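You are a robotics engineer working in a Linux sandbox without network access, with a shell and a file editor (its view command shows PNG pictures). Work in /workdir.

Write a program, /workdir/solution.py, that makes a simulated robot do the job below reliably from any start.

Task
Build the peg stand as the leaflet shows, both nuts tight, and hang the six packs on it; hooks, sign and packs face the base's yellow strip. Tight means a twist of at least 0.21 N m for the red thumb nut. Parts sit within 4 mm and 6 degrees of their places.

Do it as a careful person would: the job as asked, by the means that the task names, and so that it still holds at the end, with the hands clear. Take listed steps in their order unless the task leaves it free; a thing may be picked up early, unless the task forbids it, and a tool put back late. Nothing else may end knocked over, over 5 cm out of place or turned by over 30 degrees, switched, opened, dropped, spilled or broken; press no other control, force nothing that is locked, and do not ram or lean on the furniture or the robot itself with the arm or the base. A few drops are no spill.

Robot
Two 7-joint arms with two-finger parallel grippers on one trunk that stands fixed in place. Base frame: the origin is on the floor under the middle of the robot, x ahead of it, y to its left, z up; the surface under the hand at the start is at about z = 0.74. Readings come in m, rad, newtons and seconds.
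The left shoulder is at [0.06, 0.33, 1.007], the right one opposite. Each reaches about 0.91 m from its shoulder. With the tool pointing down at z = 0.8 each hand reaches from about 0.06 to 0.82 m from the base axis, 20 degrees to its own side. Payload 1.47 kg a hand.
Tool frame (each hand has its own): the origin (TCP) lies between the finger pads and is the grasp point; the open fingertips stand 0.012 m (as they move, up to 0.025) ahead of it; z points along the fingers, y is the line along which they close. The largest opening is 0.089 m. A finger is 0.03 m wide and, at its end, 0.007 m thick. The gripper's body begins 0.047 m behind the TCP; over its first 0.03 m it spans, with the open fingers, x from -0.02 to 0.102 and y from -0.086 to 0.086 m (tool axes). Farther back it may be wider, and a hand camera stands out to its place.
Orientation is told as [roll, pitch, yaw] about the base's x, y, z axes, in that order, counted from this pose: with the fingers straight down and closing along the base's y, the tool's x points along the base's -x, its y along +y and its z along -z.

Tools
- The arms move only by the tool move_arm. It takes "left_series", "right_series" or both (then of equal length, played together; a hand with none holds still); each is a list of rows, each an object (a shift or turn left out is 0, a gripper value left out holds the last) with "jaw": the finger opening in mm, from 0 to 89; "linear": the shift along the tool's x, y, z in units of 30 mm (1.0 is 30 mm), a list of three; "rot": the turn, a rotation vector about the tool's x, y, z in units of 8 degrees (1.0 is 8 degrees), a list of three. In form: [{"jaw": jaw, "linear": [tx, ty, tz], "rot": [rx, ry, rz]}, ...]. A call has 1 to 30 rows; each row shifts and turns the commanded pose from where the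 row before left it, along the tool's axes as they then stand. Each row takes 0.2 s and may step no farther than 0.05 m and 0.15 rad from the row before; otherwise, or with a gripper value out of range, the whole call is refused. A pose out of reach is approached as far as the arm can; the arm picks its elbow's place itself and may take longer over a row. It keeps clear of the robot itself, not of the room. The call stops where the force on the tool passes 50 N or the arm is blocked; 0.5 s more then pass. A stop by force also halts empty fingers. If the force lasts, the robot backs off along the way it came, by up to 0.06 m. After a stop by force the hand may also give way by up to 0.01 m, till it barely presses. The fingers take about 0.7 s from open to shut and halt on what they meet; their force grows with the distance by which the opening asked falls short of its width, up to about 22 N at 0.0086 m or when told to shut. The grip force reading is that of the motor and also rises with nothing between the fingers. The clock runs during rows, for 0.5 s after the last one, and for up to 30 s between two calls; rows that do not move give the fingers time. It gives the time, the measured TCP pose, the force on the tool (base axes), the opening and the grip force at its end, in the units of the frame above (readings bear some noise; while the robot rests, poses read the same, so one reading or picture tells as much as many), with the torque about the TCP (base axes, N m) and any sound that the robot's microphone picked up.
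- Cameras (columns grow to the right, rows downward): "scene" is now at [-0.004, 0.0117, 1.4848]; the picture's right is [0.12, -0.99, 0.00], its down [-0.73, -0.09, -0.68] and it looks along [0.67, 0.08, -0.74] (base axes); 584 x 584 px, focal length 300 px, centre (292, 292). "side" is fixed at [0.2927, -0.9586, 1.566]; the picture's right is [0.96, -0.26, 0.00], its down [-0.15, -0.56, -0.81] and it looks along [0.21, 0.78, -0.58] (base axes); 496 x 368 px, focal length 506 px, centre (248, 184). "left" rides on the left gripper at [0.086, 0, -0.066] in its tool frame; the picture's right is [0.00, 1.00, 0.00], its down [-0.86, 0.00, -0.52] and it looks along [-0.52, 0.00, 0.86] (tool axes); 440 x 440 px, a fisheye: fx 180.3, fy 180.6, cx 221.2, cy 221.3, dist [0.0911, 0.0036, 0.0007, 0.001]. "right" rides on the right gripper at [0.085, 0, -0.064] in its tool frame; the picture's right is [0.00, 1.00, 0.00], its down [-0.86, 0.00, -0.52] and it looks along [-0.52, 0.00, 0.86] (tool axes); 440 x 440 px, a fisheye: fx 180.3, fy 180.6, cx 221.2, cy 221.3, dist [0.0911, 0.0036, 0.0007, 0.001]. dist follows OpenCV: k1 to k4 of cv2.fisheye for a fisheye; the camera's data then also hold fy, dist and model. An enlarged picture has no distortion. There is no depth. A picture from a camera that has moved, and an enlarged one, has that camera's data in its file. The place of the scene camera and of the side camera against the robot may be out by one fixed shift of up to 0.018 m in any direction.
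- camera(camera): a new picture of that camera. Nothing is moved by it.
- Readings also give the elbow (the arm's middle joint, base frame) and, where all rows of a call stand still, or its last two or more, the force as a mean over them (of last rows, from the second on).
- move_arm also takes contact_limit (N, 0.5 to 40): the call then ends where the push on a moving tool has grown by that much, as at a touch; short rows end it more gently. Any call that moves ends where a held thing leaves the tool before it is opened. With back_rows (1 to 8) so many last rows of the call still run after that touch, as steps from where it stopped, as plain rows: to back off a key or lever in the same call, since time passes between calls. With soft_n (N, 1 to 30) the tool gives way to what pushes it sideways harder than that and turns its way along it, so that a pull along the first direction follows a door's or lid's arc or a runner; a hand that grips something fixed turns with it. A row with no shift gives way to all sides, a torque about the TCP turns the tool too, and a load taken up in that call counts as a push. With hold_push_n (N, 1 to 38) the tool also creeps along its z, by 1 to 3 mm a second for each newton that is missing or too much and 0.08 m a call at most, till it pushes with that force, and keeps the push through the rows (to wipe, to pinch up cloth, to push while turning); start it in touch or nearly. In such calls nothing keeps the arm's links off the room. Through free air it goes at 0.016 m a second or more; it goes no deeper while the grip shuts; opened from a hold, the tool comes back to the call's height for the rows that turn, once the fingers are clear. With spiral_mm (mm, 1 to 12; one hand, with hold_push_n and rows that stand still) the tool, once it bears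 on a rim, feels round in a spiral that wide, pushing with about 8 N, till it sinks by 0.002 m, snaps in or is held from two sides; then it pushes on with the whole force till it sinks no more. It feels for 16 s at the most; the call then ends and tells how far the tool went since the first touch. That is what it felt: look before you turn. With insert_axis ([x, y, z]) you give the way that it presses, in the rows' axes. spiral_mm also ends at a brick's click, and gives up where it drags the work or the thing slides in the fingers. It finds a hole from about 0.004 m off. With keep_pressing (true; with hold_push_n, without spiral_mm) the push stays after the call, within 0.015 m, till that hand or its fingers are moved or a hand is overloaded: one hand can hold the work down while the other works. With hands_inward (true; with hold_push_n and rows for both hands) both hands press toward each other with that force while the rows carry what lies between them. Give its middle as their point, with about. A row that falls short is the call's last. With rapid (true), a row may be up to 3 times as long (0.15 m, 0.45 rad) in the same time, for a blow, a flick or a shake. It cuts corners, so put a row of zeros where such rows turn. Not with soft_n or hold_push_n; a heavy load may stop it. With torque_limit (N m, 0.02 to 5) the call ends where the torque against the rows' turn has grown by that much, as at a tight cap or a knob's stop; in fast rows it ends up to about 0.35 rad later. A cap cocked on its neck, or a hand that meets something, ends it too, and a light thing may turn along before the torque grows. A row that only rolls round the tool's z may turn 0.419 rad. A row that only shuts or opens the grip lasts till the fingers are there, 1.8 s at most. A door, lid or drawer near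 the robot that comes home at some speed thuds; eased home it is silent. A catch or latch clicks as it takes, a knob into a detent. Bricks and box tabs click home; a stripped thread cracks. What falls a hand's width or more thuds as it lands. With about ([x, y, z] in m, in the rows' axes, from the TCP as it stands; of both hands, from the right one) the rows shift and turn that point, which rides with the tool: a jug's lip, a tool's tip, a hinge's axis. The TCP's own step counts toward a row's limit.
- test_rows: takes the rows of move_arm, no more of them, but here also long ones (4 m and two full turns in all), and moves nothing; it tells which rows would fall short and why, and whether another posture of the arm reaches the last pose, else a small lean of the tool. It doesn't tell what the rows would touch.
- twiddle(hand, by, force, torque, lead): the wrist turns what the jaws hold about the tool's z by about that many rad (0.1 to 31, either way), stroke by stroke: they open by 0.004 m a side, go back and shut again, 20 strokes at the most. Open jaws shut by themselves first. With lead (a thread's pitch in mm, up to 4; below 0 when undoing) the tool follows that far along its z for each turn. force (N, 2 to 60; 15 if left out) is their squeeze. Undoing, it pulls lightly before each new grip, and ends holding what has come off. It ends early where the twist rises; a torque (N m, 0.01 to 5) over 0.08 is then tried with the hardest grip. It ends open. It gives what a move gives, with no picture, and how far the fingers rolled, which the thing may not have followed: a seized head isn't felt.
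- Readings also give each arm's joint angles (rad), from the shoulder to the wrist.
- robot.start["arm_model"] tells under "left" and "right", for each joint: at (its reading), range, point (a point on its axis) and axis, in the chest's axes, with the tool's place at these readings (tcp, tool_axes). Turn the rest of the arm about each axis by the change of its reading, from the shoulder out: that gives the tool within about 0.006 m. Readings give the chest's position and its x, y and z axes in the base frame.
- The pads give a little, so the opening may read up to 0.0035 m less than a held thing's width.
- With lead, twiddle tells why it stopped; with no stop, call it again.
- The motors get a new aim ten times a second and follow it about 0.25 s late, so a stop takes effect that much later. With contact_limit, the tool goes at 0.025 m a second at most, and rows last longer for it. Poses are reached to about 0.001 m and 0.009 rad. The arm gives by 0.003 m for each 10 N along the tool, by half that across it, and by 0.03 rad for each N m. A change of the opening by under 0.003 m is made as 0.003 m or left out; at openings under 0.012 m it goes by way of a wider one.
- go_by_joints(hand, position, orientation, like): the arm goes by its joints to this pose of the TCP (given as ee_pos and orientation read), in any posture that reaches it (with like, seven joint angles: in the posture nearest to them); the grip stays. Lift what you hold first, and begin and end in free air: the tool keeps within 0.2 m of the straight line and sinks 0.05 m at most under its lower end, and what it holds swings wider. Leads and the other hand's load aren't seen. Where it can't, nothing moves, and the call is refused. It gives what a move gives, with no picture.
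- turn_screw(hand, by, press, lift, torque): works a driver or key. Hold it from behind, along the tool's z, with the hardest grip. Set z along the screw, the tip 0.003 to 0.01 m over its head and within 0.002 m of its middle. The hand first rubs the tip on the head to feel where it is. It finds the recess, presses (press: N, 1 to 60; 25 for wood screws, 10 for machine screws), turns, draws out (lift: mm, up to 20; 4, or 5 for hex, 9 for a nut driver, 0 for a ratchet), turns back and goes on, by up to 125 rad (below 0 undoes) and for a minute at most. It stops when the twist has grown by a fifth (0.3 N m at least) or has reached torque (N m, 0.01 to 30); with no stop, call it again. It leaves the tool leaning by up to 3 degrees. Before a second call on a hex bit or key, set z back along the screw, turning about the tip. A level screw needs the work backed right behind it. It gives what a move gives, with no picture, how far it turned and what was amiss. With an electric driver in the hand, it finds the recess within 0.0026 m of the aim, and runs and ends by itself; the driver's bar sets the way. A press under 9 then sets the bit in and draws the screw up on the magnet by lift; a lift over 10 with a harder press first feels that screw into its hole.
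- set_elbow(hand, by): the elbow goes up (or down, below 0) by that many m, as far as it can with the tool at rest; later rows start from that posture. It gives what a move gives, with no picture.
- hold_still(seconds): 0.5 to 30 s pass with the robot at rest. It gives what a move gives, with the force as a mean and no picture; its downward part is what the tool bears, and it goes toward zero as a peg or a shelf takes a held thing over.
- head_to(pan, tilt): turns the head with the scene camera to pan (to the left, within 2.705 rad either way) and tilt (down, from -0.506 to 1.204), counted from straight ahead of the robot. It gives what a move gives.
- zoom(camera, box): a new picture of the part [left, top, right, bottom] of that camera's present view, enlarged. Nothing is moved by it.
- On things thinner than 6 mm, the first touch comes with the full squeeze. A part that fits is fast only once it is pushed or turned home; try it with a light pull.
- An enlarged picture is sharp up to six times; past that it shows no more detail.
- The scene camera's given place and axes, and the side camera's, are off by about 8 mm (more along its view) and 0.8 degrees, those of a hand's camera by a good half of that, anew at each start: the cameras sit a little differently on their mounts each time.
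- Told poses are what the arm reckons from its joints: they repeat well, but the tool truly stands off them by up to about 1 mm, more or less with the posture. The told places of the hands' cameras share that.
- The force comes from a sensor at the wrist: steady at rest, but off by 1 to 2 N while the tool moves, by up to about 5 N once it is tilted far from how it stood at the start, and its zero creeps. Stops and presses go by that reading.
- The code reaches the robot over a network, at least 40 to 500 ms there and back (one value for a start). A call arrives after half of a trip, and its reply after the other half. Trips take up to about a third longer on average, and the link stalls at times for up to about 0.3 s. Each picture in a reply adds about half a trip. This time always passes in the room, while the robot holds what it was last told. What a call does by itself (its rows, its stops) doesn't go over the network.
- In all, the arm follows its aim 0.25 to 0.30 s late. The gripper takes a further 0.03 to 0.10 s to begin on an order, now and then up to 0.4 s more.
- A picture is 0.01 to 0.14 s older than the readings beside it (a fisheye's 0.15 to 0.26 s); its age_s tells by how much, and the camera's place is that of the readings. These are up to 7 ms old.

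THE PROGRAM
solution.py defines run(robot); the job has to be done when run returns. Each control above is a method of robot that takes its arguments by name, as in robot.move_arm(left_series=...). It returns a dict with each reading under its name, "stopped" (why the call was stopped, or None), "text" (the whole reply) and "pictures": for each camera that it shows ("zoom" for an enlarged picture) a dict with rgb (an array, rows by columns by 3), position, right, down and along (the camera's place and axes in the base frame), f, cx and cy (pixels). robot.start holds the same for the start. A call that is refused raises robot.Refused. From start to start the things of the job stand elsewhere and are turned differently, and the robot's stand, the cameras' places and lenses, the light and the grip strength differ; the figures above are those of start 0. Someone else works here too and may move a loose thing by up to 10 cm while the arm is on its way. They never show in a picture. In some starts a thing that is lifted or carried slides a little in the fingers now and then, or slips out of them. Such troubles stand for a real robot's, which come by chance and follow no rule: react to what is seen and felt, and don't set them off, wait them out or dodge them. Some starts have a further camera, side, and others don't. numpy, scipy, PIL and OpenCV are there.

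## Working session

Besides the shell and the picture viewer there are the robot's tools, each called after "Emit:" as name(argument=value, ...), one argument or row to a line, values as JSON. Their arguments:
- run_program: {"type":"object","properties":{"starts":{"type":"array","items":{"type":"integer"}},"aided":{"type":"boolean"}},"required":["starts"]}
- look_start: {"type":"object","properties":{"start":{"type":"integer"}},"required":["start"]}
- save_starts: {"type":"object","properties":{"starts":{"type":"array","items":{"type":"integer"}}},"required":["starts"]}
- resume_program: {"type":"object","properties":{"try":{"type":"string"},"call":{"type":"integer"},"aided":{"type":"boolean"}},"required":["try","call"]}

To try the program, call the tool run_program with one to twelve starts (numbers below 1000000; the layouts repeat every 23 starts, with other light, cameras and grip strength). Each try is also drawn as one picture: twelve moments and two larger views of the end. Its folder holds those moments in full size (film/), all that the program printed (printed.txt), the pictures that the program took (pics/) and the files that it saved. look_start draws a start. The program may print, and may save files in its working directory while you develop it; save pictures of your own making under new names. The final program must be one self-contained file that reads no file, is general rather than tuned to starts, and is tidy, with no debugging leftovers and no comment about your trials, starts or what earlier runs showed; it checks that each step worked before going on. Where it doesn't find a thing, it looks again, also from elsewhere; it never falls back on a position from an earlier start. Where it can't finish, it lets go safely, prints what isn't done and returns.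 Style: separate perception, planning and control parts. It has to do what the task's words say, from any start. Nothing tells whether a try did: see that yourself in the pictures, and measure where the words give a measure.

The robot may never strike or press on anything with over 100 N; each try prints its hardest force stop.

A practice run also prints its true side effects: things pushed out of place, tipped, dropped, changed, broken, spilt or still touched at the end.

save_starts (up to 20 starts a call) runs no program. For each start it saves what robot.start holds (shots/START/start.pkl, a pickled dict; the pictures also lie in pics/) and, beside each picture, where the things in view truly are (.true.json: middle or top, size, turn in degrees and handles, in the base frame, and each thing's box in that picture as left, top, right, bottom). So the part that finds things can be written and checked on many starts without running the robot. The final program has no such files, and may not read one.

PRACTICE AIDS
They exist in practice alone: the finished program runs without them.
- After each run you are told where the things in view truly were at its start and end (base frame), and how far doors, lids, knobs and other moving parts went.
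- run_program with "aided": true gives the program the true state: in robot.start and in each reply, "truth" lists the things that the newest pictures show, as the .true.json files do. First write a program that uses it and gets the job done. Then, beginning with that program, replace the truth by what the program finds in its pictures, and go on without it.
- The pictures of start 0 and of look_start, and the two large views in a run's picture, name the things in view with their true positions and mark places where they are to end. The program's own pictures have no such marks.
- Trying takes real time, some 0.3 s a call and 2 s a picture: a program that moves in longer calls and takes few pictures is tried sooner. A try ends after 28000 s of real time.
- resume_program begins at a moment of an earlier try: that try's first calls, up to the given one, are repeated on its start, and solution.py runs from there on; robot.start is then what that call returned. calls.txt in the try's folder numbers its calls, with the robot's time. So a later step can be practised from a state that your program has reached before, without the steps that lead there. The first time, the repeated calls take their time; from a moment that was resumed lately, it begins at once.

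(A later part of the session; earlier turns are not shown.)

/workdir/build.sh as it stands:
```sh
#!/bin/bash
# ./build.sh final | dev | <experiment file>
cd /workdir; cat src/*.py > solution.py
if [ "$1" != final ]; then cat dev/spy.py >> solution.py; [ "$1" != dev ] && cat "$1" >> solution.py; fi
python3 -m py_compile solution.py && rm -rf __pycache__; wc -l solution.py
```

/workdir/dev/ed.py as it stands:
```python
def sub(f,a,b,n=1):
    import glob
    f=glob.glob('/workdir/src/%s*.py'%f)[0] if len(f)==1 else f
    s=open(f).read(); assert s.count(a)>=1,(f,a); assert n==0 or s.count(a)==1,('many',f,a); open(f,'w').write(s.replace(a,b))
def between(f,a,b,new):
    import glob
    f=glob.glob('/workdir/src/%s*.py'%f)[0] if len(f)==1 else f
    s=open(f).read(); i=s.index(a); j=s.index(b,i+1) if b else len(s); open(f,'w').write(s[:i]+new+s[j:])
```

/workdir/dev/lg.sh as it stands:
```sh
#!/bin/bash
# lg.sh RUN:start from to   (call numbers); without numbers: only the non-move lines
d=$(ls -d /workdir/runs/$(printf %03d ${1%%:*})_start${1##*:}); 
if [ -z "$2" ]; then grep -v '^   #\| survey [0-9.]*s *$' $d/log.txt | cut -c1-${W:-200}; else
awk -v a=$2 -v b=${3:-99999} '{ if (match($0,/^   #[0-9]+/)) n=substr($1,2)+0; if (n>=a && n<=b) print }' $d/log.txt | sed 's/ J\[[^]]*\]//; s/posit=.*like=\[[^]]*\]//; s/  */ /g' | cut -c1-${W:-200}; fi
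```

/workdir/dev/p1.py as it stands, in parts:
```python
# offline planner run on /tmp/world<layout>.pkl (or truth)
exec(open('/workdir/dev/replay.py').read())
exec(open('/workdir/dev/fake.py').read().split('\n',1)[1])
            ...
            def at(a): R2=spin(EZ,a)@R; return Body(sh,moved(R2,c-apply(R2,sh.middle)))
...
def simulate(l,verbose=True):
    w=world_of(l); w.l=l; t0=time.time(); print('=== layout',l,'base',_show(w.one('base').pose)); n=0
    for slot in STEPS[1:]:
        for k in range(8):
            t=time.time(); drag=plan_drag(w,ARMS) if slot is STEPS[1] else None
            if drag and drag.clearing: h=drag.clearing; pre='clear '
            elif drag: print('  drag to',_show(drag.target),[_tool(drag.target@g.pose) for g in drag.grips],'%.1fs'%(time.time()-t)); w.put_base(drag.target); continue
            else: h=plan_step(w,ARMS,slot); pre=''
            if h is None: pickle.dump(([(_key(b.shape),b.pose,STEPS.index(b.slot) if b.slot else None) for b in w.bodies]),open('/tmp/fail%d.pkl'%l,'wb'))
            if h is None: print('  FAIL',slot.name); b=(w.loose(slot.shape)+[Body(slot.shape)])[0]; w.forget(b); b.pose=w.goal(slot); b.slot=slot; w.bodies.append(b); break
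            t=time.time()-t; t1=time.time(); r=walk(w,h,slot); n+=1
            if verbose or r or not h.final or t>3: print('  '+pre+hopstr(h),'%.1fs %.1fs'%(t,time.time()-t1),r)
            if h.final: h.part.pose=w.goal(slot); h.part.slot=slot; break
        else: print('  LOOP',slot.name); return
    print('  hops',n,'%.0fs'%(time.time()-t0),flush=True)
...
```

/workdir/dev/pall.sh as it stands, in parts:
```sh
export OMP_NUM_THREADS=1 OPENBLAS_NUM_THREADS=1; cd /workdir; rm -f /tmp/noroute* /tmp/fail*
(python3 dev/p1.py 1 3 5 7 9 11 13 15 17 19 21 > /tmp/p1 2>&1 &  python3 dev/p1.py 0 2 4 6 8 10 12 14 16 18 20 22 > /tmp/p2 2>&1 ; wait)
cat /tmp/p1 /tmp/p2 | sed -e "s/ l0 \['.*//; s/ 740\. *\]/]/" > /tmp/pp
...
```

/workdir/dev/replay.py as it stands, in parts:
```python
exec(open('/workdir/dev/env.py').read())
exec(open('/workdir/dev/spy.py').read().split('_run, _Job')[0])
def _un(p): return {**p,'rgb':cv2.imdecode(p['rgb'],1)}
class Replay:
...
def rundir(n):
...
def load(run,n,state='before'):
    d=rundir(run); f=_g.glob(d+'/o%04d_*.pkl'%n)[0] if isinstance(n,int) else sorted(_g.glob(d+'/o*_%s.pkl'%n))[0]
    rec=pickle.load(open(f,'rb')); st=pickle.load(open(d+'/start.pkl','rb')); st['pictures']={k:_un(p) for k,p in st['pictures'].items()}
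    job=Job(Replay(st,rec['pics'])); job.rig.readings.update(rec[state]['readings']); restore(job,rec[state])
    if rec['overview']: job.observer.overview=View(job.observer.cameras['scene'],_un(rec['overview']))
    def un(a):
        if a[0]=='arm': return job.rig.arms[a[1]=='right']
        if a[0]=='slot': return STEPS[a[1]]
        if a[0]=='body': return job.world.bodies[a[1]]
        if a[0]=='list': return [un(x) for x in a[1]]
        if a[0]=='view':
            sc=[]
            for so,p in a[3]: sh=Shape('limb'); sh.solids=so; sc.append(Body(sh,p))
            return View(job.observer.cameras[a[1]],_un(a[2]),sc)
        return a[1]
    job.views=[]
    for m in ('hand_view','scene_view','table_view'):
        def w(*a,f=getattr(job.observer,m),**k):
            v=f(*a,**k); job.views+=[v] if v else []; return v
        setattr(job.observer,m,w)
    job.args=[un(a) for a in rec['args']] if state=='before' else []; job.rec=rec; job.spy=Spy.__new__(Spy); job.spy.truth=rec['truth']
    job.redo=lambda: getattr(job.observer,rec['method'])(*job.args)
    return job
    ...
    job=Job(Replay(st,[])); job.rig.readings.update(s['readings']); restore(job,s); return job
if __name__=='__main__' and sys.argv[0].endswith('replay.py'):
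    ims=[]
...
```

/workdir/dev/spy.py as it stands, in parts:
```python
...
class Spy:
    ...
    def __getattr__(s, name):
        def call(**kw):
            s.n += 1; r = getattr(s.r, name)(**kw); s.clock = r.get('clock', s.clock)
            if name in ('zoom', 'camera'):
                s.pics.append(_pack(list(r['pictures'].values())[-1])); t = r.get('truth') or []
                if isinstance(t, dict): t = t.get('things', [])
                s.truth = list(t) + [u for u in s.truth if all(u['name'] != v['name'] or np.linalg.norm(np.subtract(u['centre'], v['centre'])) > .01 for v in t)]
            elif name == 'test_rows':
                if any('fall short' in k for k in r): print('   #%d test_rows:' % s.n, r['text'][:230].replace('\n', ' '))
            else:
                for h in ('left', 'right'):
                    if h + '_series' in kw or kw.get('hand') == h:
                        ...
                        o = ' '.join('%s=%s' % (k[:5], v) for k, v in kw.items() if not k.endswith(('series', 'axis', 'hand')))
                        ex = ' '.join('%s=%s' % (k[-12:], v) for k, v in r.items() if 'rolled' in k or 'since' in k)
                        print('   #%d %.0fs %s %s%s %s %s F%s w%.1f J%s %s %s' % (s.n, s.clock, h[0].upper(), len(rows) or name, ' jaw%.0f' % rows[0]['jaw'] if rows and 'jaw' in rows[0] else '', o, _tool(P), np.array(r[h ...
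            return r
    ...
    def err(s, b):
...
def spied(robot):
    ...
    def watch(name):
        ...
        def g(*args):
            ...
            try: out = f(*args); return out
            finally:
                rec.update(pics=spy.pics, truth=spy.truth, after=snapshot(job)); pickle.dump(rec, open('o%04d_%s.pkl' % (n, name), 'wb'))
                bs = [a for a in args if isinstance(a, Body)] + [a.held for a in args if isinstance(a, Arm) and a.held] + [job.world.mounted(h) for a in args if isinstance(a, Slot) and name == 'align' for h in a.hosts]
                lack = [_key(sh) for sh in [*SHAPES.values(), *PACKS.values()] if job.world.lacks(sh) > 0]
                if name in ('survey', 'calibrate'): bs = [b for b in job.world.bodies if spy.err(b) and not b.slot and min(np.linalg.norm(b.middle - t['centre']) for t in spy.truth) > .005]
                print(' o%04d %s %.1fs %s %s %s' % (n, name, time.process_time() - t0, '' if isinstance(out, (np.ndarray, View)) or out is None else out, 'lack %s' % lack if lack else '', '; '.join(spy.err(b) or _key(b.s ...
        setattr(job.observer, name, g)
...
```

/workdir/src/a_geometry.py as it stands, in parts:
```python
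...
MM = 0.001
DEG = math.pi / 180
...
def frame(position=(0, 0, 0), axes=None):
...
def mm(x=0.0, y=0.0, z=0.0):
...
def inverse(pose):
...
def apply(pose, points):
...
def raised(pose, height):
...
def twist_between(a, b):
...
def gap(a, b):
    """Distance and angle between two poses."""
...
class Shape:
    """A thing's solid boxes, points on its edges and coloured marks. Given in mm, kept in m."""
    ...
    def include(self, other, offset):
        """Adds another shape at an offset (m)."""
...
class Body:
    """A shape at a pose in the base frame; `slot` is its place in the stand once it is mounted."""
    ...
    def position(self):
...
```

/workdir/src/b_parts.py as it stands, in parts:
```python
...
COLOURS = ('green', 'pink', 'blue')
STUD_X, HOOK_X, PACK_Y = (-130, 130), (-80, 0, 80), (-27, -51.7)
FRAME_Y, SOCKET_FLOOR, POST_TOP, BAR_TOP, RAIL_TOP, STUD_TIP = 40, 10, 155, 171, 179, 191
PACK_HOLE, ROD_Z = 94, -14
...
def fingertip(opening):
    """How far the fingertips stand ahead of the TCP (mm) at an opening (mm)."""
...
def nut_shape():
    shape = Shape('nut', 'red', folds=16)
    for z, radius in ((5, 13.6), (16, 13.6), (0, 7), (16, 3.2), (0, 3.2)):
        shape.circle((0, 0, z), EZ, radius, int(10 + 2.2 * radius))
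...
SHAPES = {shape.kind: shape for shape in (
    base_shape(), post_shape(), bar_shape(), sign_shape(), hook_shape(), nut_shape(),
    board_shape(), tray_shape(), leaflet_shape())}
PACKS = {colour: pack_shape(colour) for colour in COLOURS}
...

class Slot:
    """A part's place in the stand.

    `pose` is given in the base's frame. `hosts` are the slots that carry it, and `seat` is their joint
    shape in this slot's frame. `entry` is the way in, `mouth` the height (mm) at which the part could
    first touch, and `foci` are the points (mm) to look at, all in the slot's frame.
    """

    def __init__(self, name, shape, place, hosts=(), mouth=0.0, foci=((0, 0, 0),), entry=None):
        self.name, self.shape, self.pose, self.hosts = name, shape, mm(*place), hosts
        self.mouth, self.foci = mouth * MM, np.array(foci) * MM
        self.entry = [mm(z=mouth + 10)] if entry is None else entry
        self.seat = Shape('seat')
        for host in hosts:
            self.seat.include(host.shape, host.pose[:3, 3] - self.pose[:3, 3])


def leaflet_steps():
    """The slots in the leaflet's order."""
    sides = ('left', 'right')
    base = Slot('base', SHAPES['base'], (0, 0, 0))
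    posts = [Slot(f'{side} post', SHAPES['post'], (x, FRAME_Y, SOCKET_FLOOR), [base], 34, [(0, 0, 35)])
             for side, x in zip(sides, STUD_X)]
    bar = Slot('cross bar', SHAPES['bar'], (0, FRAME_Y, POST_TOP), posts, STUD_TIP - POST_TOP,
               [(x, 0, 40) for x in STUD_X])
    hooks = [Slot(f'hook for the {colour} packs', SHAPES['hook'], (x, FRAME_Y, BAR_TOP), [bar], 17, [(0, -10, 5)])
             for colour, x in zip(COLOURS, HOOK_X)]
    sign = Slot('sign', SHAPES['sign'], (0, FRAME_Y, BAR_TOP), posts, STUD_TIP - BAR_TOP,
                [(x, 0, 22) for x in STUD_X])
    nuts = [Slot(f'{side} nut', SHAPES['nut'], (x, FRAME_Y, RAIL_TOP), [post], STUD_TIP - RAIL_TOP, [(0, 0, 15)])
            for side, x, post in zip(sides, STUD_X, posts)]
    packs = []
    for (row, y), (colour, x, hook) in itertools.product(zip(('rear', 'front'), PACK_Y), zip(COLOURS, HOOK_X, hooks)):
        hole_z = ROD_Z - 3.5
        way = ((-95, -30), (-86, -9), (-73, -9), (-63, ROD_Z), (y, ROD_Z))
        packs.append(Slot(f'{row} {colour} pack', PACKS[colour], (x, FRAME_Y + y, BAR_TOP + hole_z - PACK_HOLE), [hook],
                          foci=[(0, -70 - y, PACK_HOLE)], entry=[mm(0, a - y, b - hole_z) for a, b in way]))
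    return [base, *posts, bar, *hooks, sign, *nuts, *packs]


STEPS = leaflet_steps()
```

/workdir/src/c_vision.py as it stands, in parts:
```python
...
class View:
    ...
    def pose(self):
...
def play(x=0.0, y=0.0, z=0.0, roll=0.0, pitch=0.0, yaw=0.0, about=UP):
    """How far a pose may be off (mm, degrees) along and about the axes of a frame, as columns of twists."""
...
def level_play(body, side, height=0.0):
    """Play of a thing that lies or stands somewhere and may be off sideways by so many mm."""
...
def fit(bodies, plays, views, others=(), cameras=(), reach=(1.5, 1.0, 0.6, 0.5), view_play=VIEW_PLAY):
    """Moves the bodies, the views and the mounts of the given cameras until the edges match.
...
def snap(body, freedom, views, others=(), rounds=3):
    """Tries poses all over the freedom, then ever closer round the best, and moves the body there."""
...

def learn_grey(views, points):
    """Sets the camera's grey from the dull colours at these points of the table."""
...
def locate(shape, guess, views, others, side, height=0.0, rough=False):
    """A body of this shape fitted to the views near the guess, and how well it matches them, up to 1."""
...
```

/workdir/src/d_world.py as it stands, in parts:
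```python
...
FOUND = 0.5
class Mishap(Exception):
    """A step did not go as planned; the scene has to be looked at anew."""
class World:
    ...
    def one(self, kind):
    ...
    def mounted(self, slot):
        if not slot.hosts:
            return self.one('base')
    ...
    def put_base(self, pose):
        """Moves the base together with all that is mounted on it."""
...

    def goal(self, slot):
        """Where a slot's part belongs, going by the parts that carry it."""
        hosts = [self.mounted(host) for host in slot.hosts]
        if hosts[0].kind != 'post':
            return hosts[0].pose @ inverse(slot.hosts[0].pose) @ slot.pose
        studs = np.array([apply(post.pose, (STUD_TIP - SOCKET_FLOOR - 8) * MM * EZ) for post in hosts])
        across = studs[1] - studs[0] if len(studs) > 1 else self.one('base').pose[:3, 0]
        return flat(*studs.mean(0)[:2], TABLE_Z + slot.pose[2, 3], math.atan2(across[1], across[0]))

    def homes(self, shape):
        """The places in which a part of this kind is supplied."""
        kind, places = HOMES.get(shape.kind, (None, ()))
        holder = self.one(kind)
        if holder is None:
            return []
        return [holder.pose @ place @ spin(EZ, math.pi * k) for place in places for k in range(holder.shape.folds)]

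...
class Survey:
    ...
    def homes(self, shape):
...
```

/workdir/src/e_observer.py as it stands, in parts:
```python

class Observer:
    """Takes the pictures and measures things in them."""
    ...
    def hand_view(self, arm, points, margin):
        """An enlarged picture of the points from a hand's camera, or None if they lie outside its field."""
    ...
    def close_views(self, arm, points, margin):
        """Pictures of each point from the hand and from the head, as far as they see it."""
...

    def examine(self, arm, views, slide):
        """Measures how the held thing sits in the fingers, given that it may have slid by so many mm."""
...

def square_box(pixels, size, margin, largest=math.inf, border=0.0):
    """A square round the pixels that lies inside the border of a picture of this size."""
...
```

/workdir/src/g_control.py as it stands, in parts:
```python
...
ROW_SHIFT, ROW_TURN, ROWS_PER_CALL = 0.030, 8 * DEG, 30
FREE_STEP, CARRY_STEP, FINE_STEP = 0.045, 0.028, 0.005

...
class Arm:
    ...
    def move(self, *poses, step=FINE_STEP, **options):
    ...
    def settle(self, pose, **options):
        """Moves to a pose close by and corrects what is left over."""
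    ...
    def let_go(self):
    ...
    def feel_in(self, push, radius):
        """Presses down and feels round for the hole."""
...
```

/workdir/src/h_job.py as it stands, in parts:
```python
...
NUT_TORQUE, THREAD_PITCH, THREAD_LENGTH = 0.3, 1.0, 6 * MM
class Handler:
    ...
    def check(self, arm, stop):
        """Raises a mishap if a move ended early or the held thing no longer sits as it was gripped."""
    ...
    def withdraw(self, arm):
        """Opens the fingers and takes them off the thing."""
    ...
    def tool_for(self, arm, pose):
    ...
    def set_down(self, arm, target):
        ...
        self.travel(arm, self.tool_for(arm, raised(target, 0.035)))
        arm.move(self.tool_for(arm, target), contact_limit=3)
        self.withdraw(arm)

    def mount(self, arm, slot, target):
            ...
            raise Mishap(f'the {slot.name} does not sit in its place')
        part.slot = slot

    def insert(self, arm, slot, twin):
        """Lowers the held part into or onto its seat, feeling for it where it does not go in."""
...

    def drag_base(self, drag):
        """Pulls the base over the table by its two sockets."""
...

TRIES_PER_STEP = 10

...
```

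```bash
cd /workdir && python3 - <<'E'
exec(open('dev/ed.py').read())
# --- parts
between('b','class Slot:','STEPS = leaflet_steps()','''class Slot:
    """A part's place in the stand.

    `pose` is given in the base's frame, and `host` is the slot that it is measured from. `entry` is the
    way in, `mouth` the height (mm) at which the part could first touch, and `foci` are the points (mm)
    to look at, all in the slot's frame.
    """

    def __init__(self, name, shape, place, host=None, mouth=0.0, foci=((0, 0, 0),), entry=None):
        self.name, self.shape, self.pose, self.host = name, shape, mm(*place), host
        self.mouth, self.foci = mouth * MM, np.array(foci) * MM
        self.entry = [mm(z=mouth + 10)] if entry is None else entry


def leaflet_steps():
    """The slots in the leaflet's order."""
    sides = ('left', 'right')
    base = Slot('base', SHAPES['base'], (0, 0, 0))
    posts = [Slot(f'{side} post', SHAPES['post'], (x, FRAME_Y, SOCKET_FLOOR), base, 34, [(0, 0, 35)])
             for side, x in zip(sides, STUD_X)]
    bar = Slot('cross bar', SHAPES['bar'], (0, FRAME_Y, POST_TOP), base, STUD_TIP - POST_TOP,
               [(x, 0, 40) for x in STUD_X])
    hooks = [Slot(f'hook for the {colour} packs', SHAPES['hook'], (x, FRAME_Y, BAR_TOP), bar, 17, [(0, -10, 5)])
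             for colour, x in zip(COLOURS, HOOK_X)]
    sign = Slot('sign', SHAPES['sign'], (0, FRAME_Y, BAR_TOP), base, STUD_TIP - BAR_TOP,
                [(x, 0, 22) for x in STUD_X])
    nuts = [Slot(f'{side} nut', SHAPES['nut'], (x, FRAME_Y, RAIL_TOP), base, STUD_TIP - RAIL_TOP, [(0, 0, 15)])
            for side, x in zip(sides, STUD_X)]
    packs = []
    for (row, y), (colour, x, hook) in itertools.product(zip(('rear', 'front'), PACK_Y), zip(COLOURS, HOOK_X, hooks)):
        hole_z = ROD_Z - 3.5
        way = ((-95, -30), (-86, -9), (-73, -9), (-63, ROD_Z), (y, ROD_Z))
        packs.append(Slot(f'{row} {colour} pack', PACKS[colour], (x, FRAME_Y + y, BAR_TOP + hole_z - PACK_HOLE), hook,
                          foci=[(0, -55 - y, PACK_HOLE)], entry=[mm(0, a - y, b - hole_z) for a, b in way]))
    return [base, *posts, bar, *hooks, sign, *nuts, *packs]


''')
sub('b',"((5, 13.6), (16, 13.6),","((5, 13.85), (16, 13.85),")
# --- world
sub('d',"if not slot.hosts:","if slot.host is None:")
between('d','    def goal(self, slot):','    def homes(self, shape):','''    def goal(self, slot):
        """Where a slot's part belongs, going by its host."""
        return self.mounted(slot.host).pose @ inverse(slot.host.pose) @ slot.pose

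    def install(self, part, slot):
        part.pose, part.slot = self.goal(slot), slot

    def stand(self):
        """The rigid parts of the stand, as far as it is built, as one body; and all other bodies."""
        slots = [slot for slot in STEPS if slot.shape.kind in ('base', 'post', 'bar', 'sign') and self.mounted(slot)]
        shape = Shape('stand')
        for slot in slots:
            shape.include(slot.shape, slot.pose[:3, 3])
        return Body(shape, self.one('base').pose), self.others(*map(self.mounted, slots))

''')
# --- vision
sub('c','''def learn_grey(views''','''def reconsider(body, near, far, views, others):
    """Moves a body within the far play, but only to where it matches clearly better than within the near one."""
    others = [other for other in others if other is not body]
    believed, rival = body.at(body.pose), body.at(body.pose)
    snap(rival, far, views, others)
    supports = [fit([each], [near], views, others, view_play=play())[0] for each in (believed, rival)]
    if supports[1] > supports[0] + 0.07:
        body.pose = rival.pose


def learn_grey(views''')
# --- observer
between('e','    def examine(self, arm, views, slide):','def square_box','''    def examine(self, arm, views):
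        """Finds out whether the held thing has slid in the fingers. Gives the play that it then has."""
        held = arm.held
        pads = inverse(held.pose) @ arm.pose @ mm(z=fingertip(arm.grip.width) - 6)
        downward = frame(axes=held.pose[:3, :3].T)
        near = play(1.2, 0.2, 0, 0.3, 1.5, 0.3, pads) + play(z=0.6, about=downward)
        reconsider(held, near, play(4, 0.3, 0, 0.4, 10, 0.4, pads) + play(z=20, about=downward), views, self.world.bodies)
        arm.offset = inverse(arm.pose) @ held.pose
        return near

    def align(self, arm, slot):
        """Measures the stand and the held part together. Gives the pose in which the part belongs."""
        world, held = self.world, arm.held
        views = self.close_views(arm, apply(world.goal(slot), slot.foci), 0.05)
        views += [self.hand_view(arm, arm.pose[:3, 3], 0.035)] * (held.kind in ('post', 'pack'))
        in_hand = self.examine(arm, views)
        stand, others = world.stand()
        reconsider(stand, level_play(stand, 1.2), level_play(stand, 8), views, others)
        support = fit([stand, held], [level_play(stand, 1.2), in_hand], views, [b for b in others if b is not held])
        arm.offset = inverse(arm.pose) @ held.pose
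        if support[0] < 0.25:
            raise Mishap(f'the place of the {slot.name} is not to be seen')
        world.put_base(stand.pose)
        host = world.mounted(slot.host)
        if host.kind in SEAT_PLAY:
            host.pose = stand.pose @ slot.host.pose
            snap(host, SEAT_PLAY[host.kind], views, world.bodies)
            fit([host], [SEAT_PLAY[host.kind] / 2], views, world.others(host))
        return world.goal(slot)

    def confirm(self, arm, part, slot):
        """Whether the part that was let go sits in its slot."""
        goal = self.world.goal(slot)
        views = self.close_views(arm, [apply(goal, part.shape.middle)], min(part.shape.radius + 0.015, 0.16))
        side, height = (1.5, 8) if part.kind == 'nut' else (6, 2)
        seen, merit = locate(part.shape, goal, views, self.world.others(part), side, height)
        part.pose = seen.pose
        return merit > 0.7 * FOUND and np.linalg.norm(seen.middle - apply(goal, part.shape.middle)) < 4 * MM


''')
sub('e','class Observer:',"SEAT_PLAY = {'bar': play(0.6, 0.6, yaw=0.3), 'hook': play(0.8, 0.8, 0.4, 3, 1, 4)}\n\n\nclass Observer:")
# --- handler
sub('h',"""        part.slot = slot
""","""        self.world.install(part, slot)
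""")
between('h','    def insert(self, arm, slot, twin):','    def drag_base','''    def lower(self, arm, pose, beyond):
        """Lowers the held thing to a pose, the last bit slowly, and on by up to `beyond` until it touches."""
        force = 3 if arm.held.kind in ('bar', 'sign', 'pack') else 4
        near = self.tool_for(arm, raised(pose, 3 * MM))
        if not (arm.pose[2, 3] > near[2, 3] + MM and arm.move(near, contact_limit=force)):
            arm.move(self.tool_for(arm, raised(pose, -beyond)), step=CREEP_STEP, contact_limit=force)
        self.check(arm, '')

    def insert(self, arm, slot, twin):
        """Lowers the held part into or onto its seat, feeling for it where it does not go in."""
        part, slack = arm.held, slot.mouth / 4
        for attempt in range(3):
            above = raised(self.world.goal(slot) @ slot.entry[0] @ twin, 0.012 * (attempt > 0))
            self.check(arm, arm.move(self.tool_for(arm, above), contact_limit=4))
            goal = self.observer.align(arm, slot) @ twin
            seated = raised(goal, THREAD_LENGTH if part.kind == 'nut' else 0.0)
            self.check(arm, arm.settle(self.tool_for(arm, raised(goal, slot.mouth + 3 * MM)), contact_limit=4))
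            self.lower(arm, seated, slack)
            if part.position[2] > seated[2, 3] + slack:
                arm.feel_in(10, 4)
                self.check(arm, '')
            if part.position[2] < seated[2, 3] + slack:
                return
            self.check(arm, arm.move(raised(arm.pose, 0.012)))
        raise Mishap(f'the {slot.name} does not go in')

    def tighten(self, arm, slot):
        """Spins the held nut down its stud until the twist is reached."""
        for _ in range(6):
            stop = self.rig.call('twiddle', hand=arm.name, by=25, lead=THREAD_PITCH, torque=NUT_TORQUE, force=15)
            if stop:
                break
        if 'rose to the torque' not in stop:
            arm.let_go()
            raise Mishap(f'the {slot.name} did not run down tight')

    def hang(self, arm, slot):
        """Threads the held pack onto its hook."""
        for _ in range(3):
            goal = self.observer.align(arm, slot)
            look, *way = [self.tool_for(arm, goal @ step) for step in slot.entry]
            self.check(arm, arm.move(way[0], step=0.008) or arm.settle(way[0]))
            stop = arm.move(*way[1:3], step=CREEP_STEP, contact_limit=3) or arm.move(way[-1], contact_limit=3)
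            if not stop:
                arm.settle(way[-1], contact_limit=3)
                self.lower(arm, goal, 1.5 * MM)
                return
            back = arm.pose[:3, 3] @ goal[:3, 1] - MM
            self.check(arm, arm.move(*[pose for pose in way[::-1] if pose[:3, 3] @ goal[:3, 1] < back], look))
        raise Mishap(f'the {slot.name} does not go onto its hook')

''')
sub('h',"""        arm.move(self.tool_for(arm, target), contact_limit=3)
        self.withdraw(arm)""","""        self.lower(arm, target, 2 * MM)
        self.withdraw(arm)""")
sub('g',"FREE_STEP, CARRY_STEP, FINE_STEP = 0.045, 0.028, 0.005","FREE_STEP, CARRY_STEP, FINE_STEP, CREEP_STEP = 0.045, 0.028, 0.005, 0.002")
sub('h',"TRIES_PER_STEP = 10","TRIES_PER_STEP = 6")
# --- spy
sub('dev/spy.py',"[job.world.mounted(h) for a in args if isinstance(a, Slot) and name == 'align' for h in a.hosts]","[job.world.mounted(a.host) for a in args if isinstance(a, Slot) and name == 'align']")
sub('dev/spy.py',"if 'rolled' in k or 'since' in k)","if 'rolled' in k or 'since' in k or 'sound' in k or 'hear' in k)")
sub('dev/spy.py',"print(' o%04d %s %.1fs %s %s %s' % (n, name, time.process_time() - t0, '' if isinstance(out, (np.ndarray, View)) or out is None else out,","print(' o%04d %s %.1fs %s %s %s' % (n, name, time.process_time() - t0, ' '.join('slid%s/%.0f' % (1000 * twist_between(inverse(a.offset), a.grip.pose)[:3], gap(inverse(a.offset), a.grip.pose)[1] / DEG) for a in args if isinstance(a, Arm) and a.held) if isinstance(out, (np.ndarray, View)) or out is None else out,")
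sub('dev/p1.py',"if h.final: h.part.pose=w.goal(slot); h.part.slot=slot; break","if h.final: w.install(h.part,slot); break")
E
grep -n "hosts\|\.seat" src/*.py; cat > dev/t4.py <<'E'
# redo recorded observer calls of a kind and print errors: t4.py method RUN:start ...
exec(open('/workdir/dev/replay.py').read().replace("__name__=='__main__'","False"))
for run in sys.argv[2:]:
    for f in sorted(_g.glob(rundir(run)+'/o*_%s.pkl'%sys.argv[1])):
        n=int(f.split('/o')[-1][:4]); job=load(run,n); w=job.world
        job.rig.robot.pics+=job.rig.robot.pics[:1]
        for b in w.bodies:
            if b.slot: b.pose=w.one('base').pose@b.slot.pose
        try: out=job.redo()
        except Mishap as m: out=m
        bs=[a for a in job.args if isinstance(a,Body)]+[a.held for a in job.args if isinstance(a,Arm) and a.held]+[w.mounted(a.host) for a in job.args if isinstance(a,Slot) and sys.argv[1]=='align']
        np.set_printoptions(precision=1)
        print(run,n,'' if isinstance(out,np.ndarray) else out,'; '.join(job.spy.err(b) for b in bs))
E
python3 dev/t4.py align 21:271 21:257 21:269
```

```text
21:271 49  post e[ 0.  -0.2  1. ] a-0 t0/0; base e[ 0.6 -1.4 -0. ] a0 t0/0
21:271 74  post e[ 0.9 -1.   1.4] a-0 t1/1; base e[ 0.2 -1.4 -0. ] a0 t0/0
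21:271 99  bar e[ 0.4 -0.3  0.2] a0 t0/0; base e[ 0.4 -0.8  0. ] a1 t0/0
21:271 129  hook e[-0.  -3.2 -0.9] a-0 t0/1; bar e[ 0.2 -0.6  0. ] a0 t0/0
21:271 155  hook e[ 1.  -0.7  1.8] a0 t1/1; bar e[-0.7 -1.5  0. ] a0 t0/0
21:271 162  hook e[-0.1 -0.4  2.4] a0 t0/1; bar e[ 1.3 -1.1  0. ] a0 t0/0
21:271 188  hook e[-0.3 -0.6  1.9] a-1 t1/1; bar e[ 1.1 -1.3  0. ] a0 t0/0
21:271 216  sign e[ 0.4 -0.3  0.4] a1 t0/0; base e[ 0.6 -0.7  0. ] a1 t0/0
21:271 226  sign e[0.8 0.4 0.7] a0 t2/2; base e[ 0.6 -0.7  0. ] a1 t0/0
21:271 254  nut e[ 0.8 -1.   3.2] a3 t0/0; base e[ 2.1 -0.8  0. ] a0 t0/0
21:271 260  nut e[ 1.1 -1.8  2.8] a4 t0/1; base e[ 2.7 -1.2  0. ] a1 t0/0
21:271 267  nut e[ 1.2 -1.   2.8] a3 t1/2; base e[ 2.6 -0.6  0. ] a0 t0/0
21:257 49  post e[-0.6  0.1  0.9] a-0 t0/0; base e[-0.7 -1.3 -0. ] a-0 t0/0
21:257 78  post e[-0.7  0.2  0.8] a-0 t0/0; base e[-1.  -0.5  0. ] a-0 t0/0
21:257 106  bar e[-0.5 -0.8  0.3] a0 t1/1; base e[-0.9 -0.7  0. ] a-0 t0/0
21:257 132  hook e[-0.2 -0.2  2. ] a0 t2/2; bar e[-0.3 -0.1  0. ] a-0 t0/0
21:257 162  hook e[-1.1 -0.3  1.4] a-0 t1/3; bar e[ 0.  -0.6  0. ] a-0 t0/0
21:257 188  hook e[-0.6 -0.1  2.1] a-0 t0/2; bar e[-0.6 -0.5  0. ] a-0 t0/0
21:257 214  sign e[-1.  -0.2 -0.1] a0 t0/0; base e[-1.2 -0.5  0. ] a-0 t0/0
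21:257 271  nut e[-0.2 -0.2  1.4] a-6 t1/0; base e[ 0.3 -0.4  0. ] a0 t0/0
21:269 46  post e[0.1 0.4 0.4] a-0 t1/1; base e[-0.6  0.4 -0. ] a-0 t0/0
21:269 73  post e[-0.2  0.5  1.2] a-0 t1/1; base e[-0.4  0.4 -0. ] a-0 t0/0
21:269 102  bar e[0.4 0.6 0.3] a-0 t0/1; base e[-0.5  0.5  0. ] a-0 t0/0
21:269 130  hook e[-0.8  0.6  1.1] a0 t1/2; bar e[-0.8  0.2  0. ] a0 t0/0
21:269 155  hook e[-0.1  1.2  0.7] a0 t1/5; bar e[-0.8  0.5  0. ] a-0 t0/0
21:269 182  hook e[-1.2 -0.3  0.1] a0 t1/1; bar e[-0.  -1.4  0. ] a-0 t0/0
21:269 209  sign e[-0.4 -0.6  1. ] a0 t0/0; base e[-0.5  0.2  0. ] a-0 t0/0
21:269 242  nut e[-0.1  0.1  0.7] a2 t0/0; base e[1.3 1.4 0. ] a-0 t0/0
21:269 272  nut e[0.5 0.4 1.1] a2 t1/0; base e[-1.2  0.9  0. ] a-1 t0/0
```

```bash
cd /workdir && python3 - <<'E'
exec(open('dev/ed.py').read())
sub('e',"""        views += [self.hand_view(arm, arm.pose[:3, 3], 0.035)] * (held.kind in ('post', 'pack'))
""","""        if held.kind in ('post', 'pack'):
            views.append(self.hand_view(arm, arm.pose[:3, 3], 0.035))
""")
E
./build.sh dev
```

```text
2187 solution.py
```

Emit:
run_program(
  starts=[290,292,280,281,276,293],
  aided=true,
)

```text
start 290: the program ran to its end; ended at 192 s after 123 calls; force stops 0; side effects: none; picture: runs/022_start290/film.png
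truly, at the start (base frame, m): peg stand base middle [0.548, 0.042, 0.762], turned -93.0 degrees; white post middle [0.554, 0.389, 0.842], turned -90.0 degrees; white post middle [0.553, 0.299, 0.842], turned -90.0 degrees; cross bar middle [0.367, -0.008, 0.748], turned -101.0 degrees; header sign middle [0.435, 0.07, 0.766], turned -90.0 degrees; peg hook middle [0.443, 0.404, 0.775], turned -90.0 degrees; green hand wipes pack middle [0.532, -0.257, 0.798], turned -64.0 degrees; green hand wipes pack middle [0.687, -0.286, 0.798], turned -69.0 degrees; peg hook middle [0.443, 0.344, 0.775], turned -90.0 degrees; pink face wipes pack middle [0.568, -0.34, 0.798], turned -64.0 degrees; pink face wipes pack middle [0.591, -0.231, 0.798], turned -69.0 degrees; peg hook middle [0.443, 0.284, 0.775], turned -90.0 degrees; blue lens wipes pack middle [0.65, -0.204, 0.798], turned -64.0 degrees; blue lens wipes pack middle [0.628, -0.313, 0.798], turned -69.0 degrees; red thumb nut middle [0.444, 0.503, 0.748], turned -126.0 degrees; red thumb nut middle [0.673, 0.451, 0.748], turned 42.0 degrees
truly, at the end (base frame, m):

start 292: the program ran to its end; ended at 976 s after 500 calls; force stops 0; side effects: none; picture: runs/022_start292/film.png
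truly, at the start (base frame, m): peg stand base middle [0.559, 0.018, 0.762], turned -107.0 degrees; white post middle [0.516, 0.376, 0.842], turned -89.0 degrees; white post middle [0.518, 0.286, 0.842], turned -89.0 degrees; cross bar middle [0.303, -0.023, 0.748], turned -88.0 degrees; header sign middle [0.384, 0.032, 0.766], turned -98.0 degrees; peg hook middle [0.406, 0.388, 0.775], turned -89.0 degrees; green hand wipes pack middle [0.502, -0.252, 0.798], turned -85.0 degrees; green hand wipes pack middle [0.636, -0.336, 0.798], turned -90.0 degrees; peg hook middle [0.407, 0.328, 0.775], turned -89.0 degrees; pink face wipes pack middle [0.506, -0.342, 0.798], turned -85.0 degrees; pink face wipes pack middle [0.566, -0.249, 0.798], turned -90.0 degrees; peg hook middle [0.409, 0.268, 0.775], turned -89.0 degrees; blue lens wipes pack middle [0.631, -0.246, 0.798], turned -85.0 degrees; blue lens wipes pack middle [0.571, -0.339, 0.798], turned -90.0 degrees; red thumb nut middle [0.457, 0.461, 0.748], turned 43.0 degrees; red thumb nut middle [0.302, 0.319, 0.76], turned -31.0 degrees
truly, at the end (base frame, m): peg stand base middle [0.559, 0.018, 0.762], turned -107.0 degrees; white post middle [0.635, 0.13, 0.841], turned -108.0 degrees; white post middle [0.558, -0.118, 0.84], turned -18.0 degrees; cross bar middle [0.597, 0.007, 0.903], turned -107.0 degrees; header sign middle [0.597, 0.007, 0.937], turned -107.0 degrees; peg hook middle [0.568, 0.015, 0.904], turned -107.0 degrees; green hand wipes pack middle [0.595, 0.091, 0.855], turned -107.0 degrees; green hand wipes pack middle [0.566, 0.1, 0.854], turned -110.0 degrees; peg hook middle [0.545, -0.06, 0.904], turned -107.0 degrees; pink face wipes pack middle [0.546, 0.022, 0.854], turned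 -106.0 degrees; pink face wipes pack middle [0.57, 0.015, 0.855], turned -108.0 degrees; peg hook middle [0.592, 0.092, 0.904], turned -107.0 degrees; blue lens wipes pack middle [0.547, -0.061, 0.855], turned -109.0 degrees; blue lens wipes pack middle [0.522, -0.053, 0.854], turned -107.0 degrees; red thumb nut middle [0.558, -0.118, 0.927], turned 41.0 degrees; red thumb nut middle [0.634, 0.13, 0.927], turned -60.0 degrees

start 280: the program ran to its end; ended at 1050 s after 502 calls; force stops 0; side effects: none; picture: runs/022_start280/film.png
truly, at the start (base frame, m): peg stand base middle [0.553, 0.037, 0.762], turned -92.0 degrees; white post middle [0.59, 0.36, 0.842], turned -89.0 degrees; white post middle [0.592, 0.27, 0.842], turned -89.0 degrees; cross bar middle [0.307, 0.128, 0.748], turned -93.0 degrees; header sign middle [0.402, -0.003, 0.766], turned -107.0 degrees; peg hook middle [0.48, 0.372, 0.775], turned -89.0 degrees; green hand wipes pack middle [0.469, -0.277, 0.798], turned -88.0 degrees; green hand wipes pack middle [0.599, -0.367, 0.798], turned -93.0 degrees; peg hook middle [0.481, 0.312, 0.775], turned -89.0 degrees; pink face wipes pack middle [0.469, -0.367, 0.798], turned -88.0 degrees; pink face wipes pack middle [0.534, -0.277, 0.798], turned -93.0 degrees; peg hook middle [0.482, 0.252, 0.775], turned -89.0 degrees; blue lens wipes pack middle [0.599, -0.277, 0.798], turned -88.0 degrees; blue lens wipes pack middle [0.534, -0.367, 0.798], turned -93.0 degrees; red thumb nut middle [0.463, 0.432, 0.748], turned 1.0 degrees; red thumb nut middle [0.418, 0.426, 0.748], turned 114.0 degrees
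truly, at the end (base frame, m): peg stand base middle [0.553, 0.037, 0.762], turned -92.0 degrees; white post middle [0.598, 0.165, 0.84], turned -94.0 degrees; white post middle [0.587, -0.095, 0.84], turned -4.0 degrees; cross bar middle [0.594, 0.035, 0.903], turned -92.0 degrees; header sign middle [0.593, 0.035, 0.937], turned -92.0 degrees; peg hook middle [0.566, 0.116, 0.904], turned -92.0 degrees; green hand wipes pack middle [0.571, 0.115, 0.855], turned -89.0 degrees; green hand wipes pack middle [0.537, 0.117, 0.854], turned -94.0 degrees; peg hook middle [0.56, -0.044, 0.904], turned -92.0 degrees; pink face wipes pack middle [0.425, 0.034, 0.751], turned -92.0 degrees; pink face wipes pack middle [0.564, 0.036, 0.855], turned -94.0 degrees; peg hook middle [0.563, 0.036, 0.904], turned -92.0 degrees; blue lens wipes pack middle [0.562, -0.044, 0.855], turned -93.0 degrees; blue lens wipes pack middle [0.534, -0.367, 0.798], turned -93.0 degrees; red thumb nut middle [0.587, -0.095, 0.927], turned -25.0 degrees; red thumb nut middle [0.598, 0.165, 0.927], turned 106.0 degrees

start 281: the program ran to its end; ended at 912 s after 426 calls; force stops 0; side effects: none; picture: runs/022_start281/film.png
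truly, at the start (base frame, m): peg stand base middle [0.532, 0.02, 0.762], turned 79.0 degrees; white post middle [0.564, 0.394, 0.842], turned -88.0 degrees; white post middle [0.566, 0.304, 0.842], turned -88.0 degrees; cross bar middle [0.327, 0.046, 0.748], turned -93.0 degrees; header sign middle [0.401, 0.006, 0.766], turned -92.0 degrees; peg hook middle [0.453, 0.406, 0.775], turned -88.0 degrees; green hand wipes pack middle [0.305, -0.24, 0.798], turned -88.0 degrees; green hand wipes pack middle [0.435, -0.33, 0.798], turned -93.0 degrees; peg hook middle [0.455, 0.346, 0.775], turned -88.0 degrees; pink face wipes pack middle [0.305, -0.33, 0.798], turned -88.0 degrees; pink face wipes pack middle [0.37, -0.24, 0.798], turned -93.0 degrees; peg hook middle [0.457, 0.286, 0.775], turned -88.0 degrees; blue lens wipes pack middle [0.435, -0.24, 0.798], turned -88.0 degrees; blue lens wipes pack middle [0.37, -0.33, 0.798], turned -93.0 degrees; red thumb nut middle [0.642, 0.414, 0.748], turned 159.0 degrees; red thumb nut middle [0.261, 0.082, 0.748], turned -126.0 degrees
truly, at the end (base frame, m): peg stand base middle [0.532, 0.02, 0.762], turned 79.0 degrees; white post middle [0.467, -0.1, 0.84], turned -102.0 degrees; white post middle [0.518, 0.155, 0.84], turned -103.0 degrees; cross bar middle [0.492, 0.027, 0.903], turned -101.0 degrees; header sign middle [0.492, 0.028, 0.937], turned 79.0 degrees; peg hook middle [0.537, 0.1, 0.904], turned 79.0 degrees; green hand wipes pack middle [0.502, -0.057, 0.855], turned 81.0 degrees; green hand wipes pack middle [0.435, -0.33, 0.798], turned -93.0 degrees; peg hook middle [0.506, -0.057, 0.904], turned 79.0 degrees; pink face wipes pack middle [0.305, -0.33, 0.798], turned -88.0 degrees; pink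 face wipes pack middle [0.519, 0.022, 0.855], turned 79.0 degrees; peg hook middle [0.522, 0.021, 0.904], turned 79.0 degrees; blue lens wipes pack middle [0.523, 0.103, 0.856], turned 75.0 degrees; blue lens wipes pack middle [0.37, -0.33, 0.798], turned -93.0 degrees; red thumb nut middle [0.518, 0.155, 0.927], turned 173.0 degrees; red thumb nut middle [0.467, -0.1, 0.927], turned -149.0 degrees

start 276: the program ran to its end; ended at 1149 s after 576 calls; force stops 0; side effects: none; picture: runs/022_start276/film.png
truly, at the start (base frame, m): peg stand base middle [0.657, 0.067, 0.762], turned -90.0 degrees; white post middle [0.789, 0.428, 0.842], turned -92.0 degrees; white post middle [0.785, 0.338, 0.842], turned -92.0 degrees; cross bar middle [0.499, 0.082, 0.748], turned -96.0 degrees; header sign middle [0.786, 0.082, 0.766], turned -87.0 degrees; peg hook middle [0.679, 0.447, 0.775], turned -92.0 degrees; green hand wipes pack middle [0.578, -0.246, 0.798], turned -64.0 degrees; green hand wipes pack middle [0.733, -0.274, 0.798], turned -69.0 degrees; peg hook middle [0.677, 0.387, 0.775], turned -92.0 degrees; pink face wipes pack middle [0.615, -0.328, 0.798], turned -64.0 degrees; pink face wipes pack middle [0.637, -0.219, 0.798], turned -69.0 degrees; peg hook middle [0.675, 0.327, 0.775], turned -92.0 degrees; blue lens wipes pack middle [0.696, -0.192, 0.798], turned -64.0 degrees; blue lens wipes pack middle [0.674, -0.301, 0.798], turned -69.0 degrees; red thumb nut middle [0.594, 0.279, 0.748], turned -105.0 degrees; red thumb nut middle [0.48, 0.487, 0.748], turned 41.0 degrees
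truly, at the end (base frame, m): peg stand base middle [0.621, 0.066, 0.762], turned -91.0 degrees; white post middle [0.659, -0.065, 0.84], turned -92.0 degrees; white post middle [0.662, 0.196, 0.84], turned -92.0 degrees; cross bar middle [0.661, 0.066, 0.903], turned -91.0 degrees; header sign middle [0.661, 0.066, 0.937], turned -91.0 degrees; peg hook middle [0.632, 0.146, 0.904], turned -91.0 degrees; green hand wipes pack middle [0.633, 0.146, 0.855], turned -88.0 degrees; green hand wipes pack middle [0.608, 0.146, 0.854], turned -92.0 degrees; peg hook middle [0.631, 0.066, 0.904], turned -91.0 degrees; pink face wipes pack middle [0.632, 0.066, 0.855], turned -92.0 degrees; pink face wipes pack middle [0.609, 0.067, 0.854], turned -91.0 degrees; peg hook middle [0.63, -0.013, 0.904], turned -91.0 degrees; blue lens wipes pack middle [0.63, -0.013, 0.855], turned -94.0 degrees; blue lens wipes pack middle [0.607, -0.013, 0.854], turned -94.0 degrees; red thumb nut middle [0.659, -0.065, 0.927], turned -142.0 degrees; red thumb nut middle [0.661, 0.196, 0.927], turned 19.0 degrees

start 293: the program ran to its end; ended at 1193 s after 558 calls; force stops 0; side effects: none; picture: runs/022_start293/film.png
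truly, at the start (base frame, m): peg stand base middle [0.645, -0.11, 0.762], turned -88.0 degrees; white post middle [0.669, 0.287, 0.842], turned -87.0 degrees; white post middle [0.674, 0.197, 0.842], turned -87.0 degrees; cross bar middle [0.413, -0.117, 0.748], turned 104.0 degrees; header sign middle [0.5, -0.025, 0.766], turned -90.0 degrees; peg hook middle [0.559, 0.297, 0.775], turned -87.0 degrees; green hand wipes pack middle [0.428, -0.363, 0.798], turned -79.0 degrees; green hand wipes pack middle [0.57, -0.432, 0.798], turned -84.0 degrees; peg hook middle [0.561, 0.237, 0.775], turned -87.0 degrees; pink face wipes pack middle [0.442, -0.452, 0.798], turned -79.0 degrees; pink face wipes pack middle [0.492, -0.353, 0.798], turned -84.0 degrees; peg hook middle [0.564, 0.177, 0.775], turned -87.0 degrees; blue lens wipes pack middle [0.556, -0.343, 0.798], turned -79.0 degrees; blue lens wipes pack middle [0.506, -0.442, 0.798], turned -84.0 degrees; red thumb nut middle [0.374, 0.215, 0.748], turned -70.0 degrees; red thumb nut middle [0.553, 0.122, 0.748], turned -16.0 degrees
truly, at the end (base frame, m): peg stand base middle [0.619, -0.083, 0.762], turned -87.0 degrees; white post middle [0.665, -0.211, 0.84], turned -88.0 degrees; white post middle [0.652, 0.049, 0.84], turned -88.0 degrees; cross bar middle [0.658, -0.081, 0.903], turned 93.0 degrees; header sign middle [0.659, -0.081, 0.937], turned -87.0 degrees; peg hook middle [0.632, -0.162, 0.904], turned -87.0 degrees; green hand wipes pack middle [0.605, -0.004, 0.855], turned -87.0 degrees; green hand wipes pack middle [0.628, -0.003, 0.855], turned -87.0 degrees; peg hook middle [0.628, -0.082, 0.904], turned -87.0 degrees; pink face wipes pack middle [0.626, -0.082, 0.855], turned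 -86.0 degrees; pink face wipes pack middle [0.56, -0.084, 0.804], turned -87.0 degrees; peg hook middle [0.624, -0.003, 0.904], turned -87.0 degrees; blue lens wipes pack middle [0.556, -0.343, 0.798], turned -79.0 degrees; blue lens wipes pack middle [0.629, -0.162, 0.855], turned -87.0 degrees; red thumb nut middle [0.652, 0.048, 0.927], turned -9.0 degrees; red thumb nut middle [0.665, -0.211, 0.927], turned -41.0 degrees
```

```bash
cd /workdir; for s in 290 292 280 281 276 293; do echo "--- $s"; dev/lg.sh 22:$s | grep -v "^ o\|^ HOP\|^==" | cut -c1-150 | uniq -c; done; dev/lg.sh 22:290 100 | tail -22 | cut -c1-170
```

```text
--- 290
      1 cross bar: the bar slipped
      5 cross bar: no part for the cross bar is found within reach
      1 Not done: cross bar, hook for the green packs, hook for the pink packs, hook for the blue packs, sign, left nut, right nut, rear green pack, rear pink
      1 END #123 179s cpu 29s real 221s
--- 292
      1 front pink pack: the pack slipped
      1 The peg stand is built and stocked.
      1 END #500 975s cpu 45s real 1237s
--- 280
      3 front pink pack: the place of the front pink pack is not to be seen
      3 front pink pack: no part for the front pink pack is found within reach
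      1 Not done: front pink pack, front blue pack
      1 END #502 1045s cpu 58s real 1355s
--- 281
      2 rear blue pack: the rear blue pack does not sit in its place
      4 rear blue pack: no part for the rear blue pack is found within reach
      1 Not done: rear blue pack, front green pack, front pink pack, front blue pack
      1 END #426 902s cpu 52s real 1169s
--- 276
      1 right nut: the left hand was stopped
      2 front pink pack: the place of the front pink pack is not to be seen
      1 The peg stand is built and stocked.
      1 END #576 1149s cpu 59s real 1411s
--- 293
      5 front pink pack: the place of the front pink pack is not to be seen
      1 Not done: front pink pack, front blue pack
      1 END #558 1192s cpu 47s real 1419s
 #108 174s L 18 [367. -6.2 885.8] y80 t0 F[ 0.3 -0.1 -0.4] w0.0 row 4: the held thing left the tool 
cross bar: the bar slipped
 #109 175s L 1 jaw41 [367. -6.2 885.8] y80 t0 F[ 0.1 0.2 -0.1] w40.0 
 #111 179s L 14 [ 467.1 565.2 1066.2] y157 t0 F[ 0.4 -0.5 0.4] w40.0 
 o0111 survey 1.4s 
== cross bar #113 179s cpu 21s
cross bar: no part for the cross bar is found within reach
 o0113 survey 0.7s 
== cross bar #115 179s cpu 23s
cross bar: no part for the cross bar is found within reach
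 o0115 survey 0.7s 
== cross bar #117 179s cpu 24s
cross bar: no part for the cross bar is found within reach
 o0117 survey 1.0s 
== cross bar #119 179s cpu 26s
cross bar: no part for the cross bar is found within reach
 o0119 survey 1.0s 
== cross bar #121 179s cpu 27s
cross bar: no part for the cross bar is found within reach
 o0121 survey 0.9s 
Not done: cross bar, hook for the green packs, hook for the pink packs, hook for the blue packs, sign, left nut, right nut, rear green pack, rear pink pack, rear blue pac
END #123 179s cpu 29s real 221s
```

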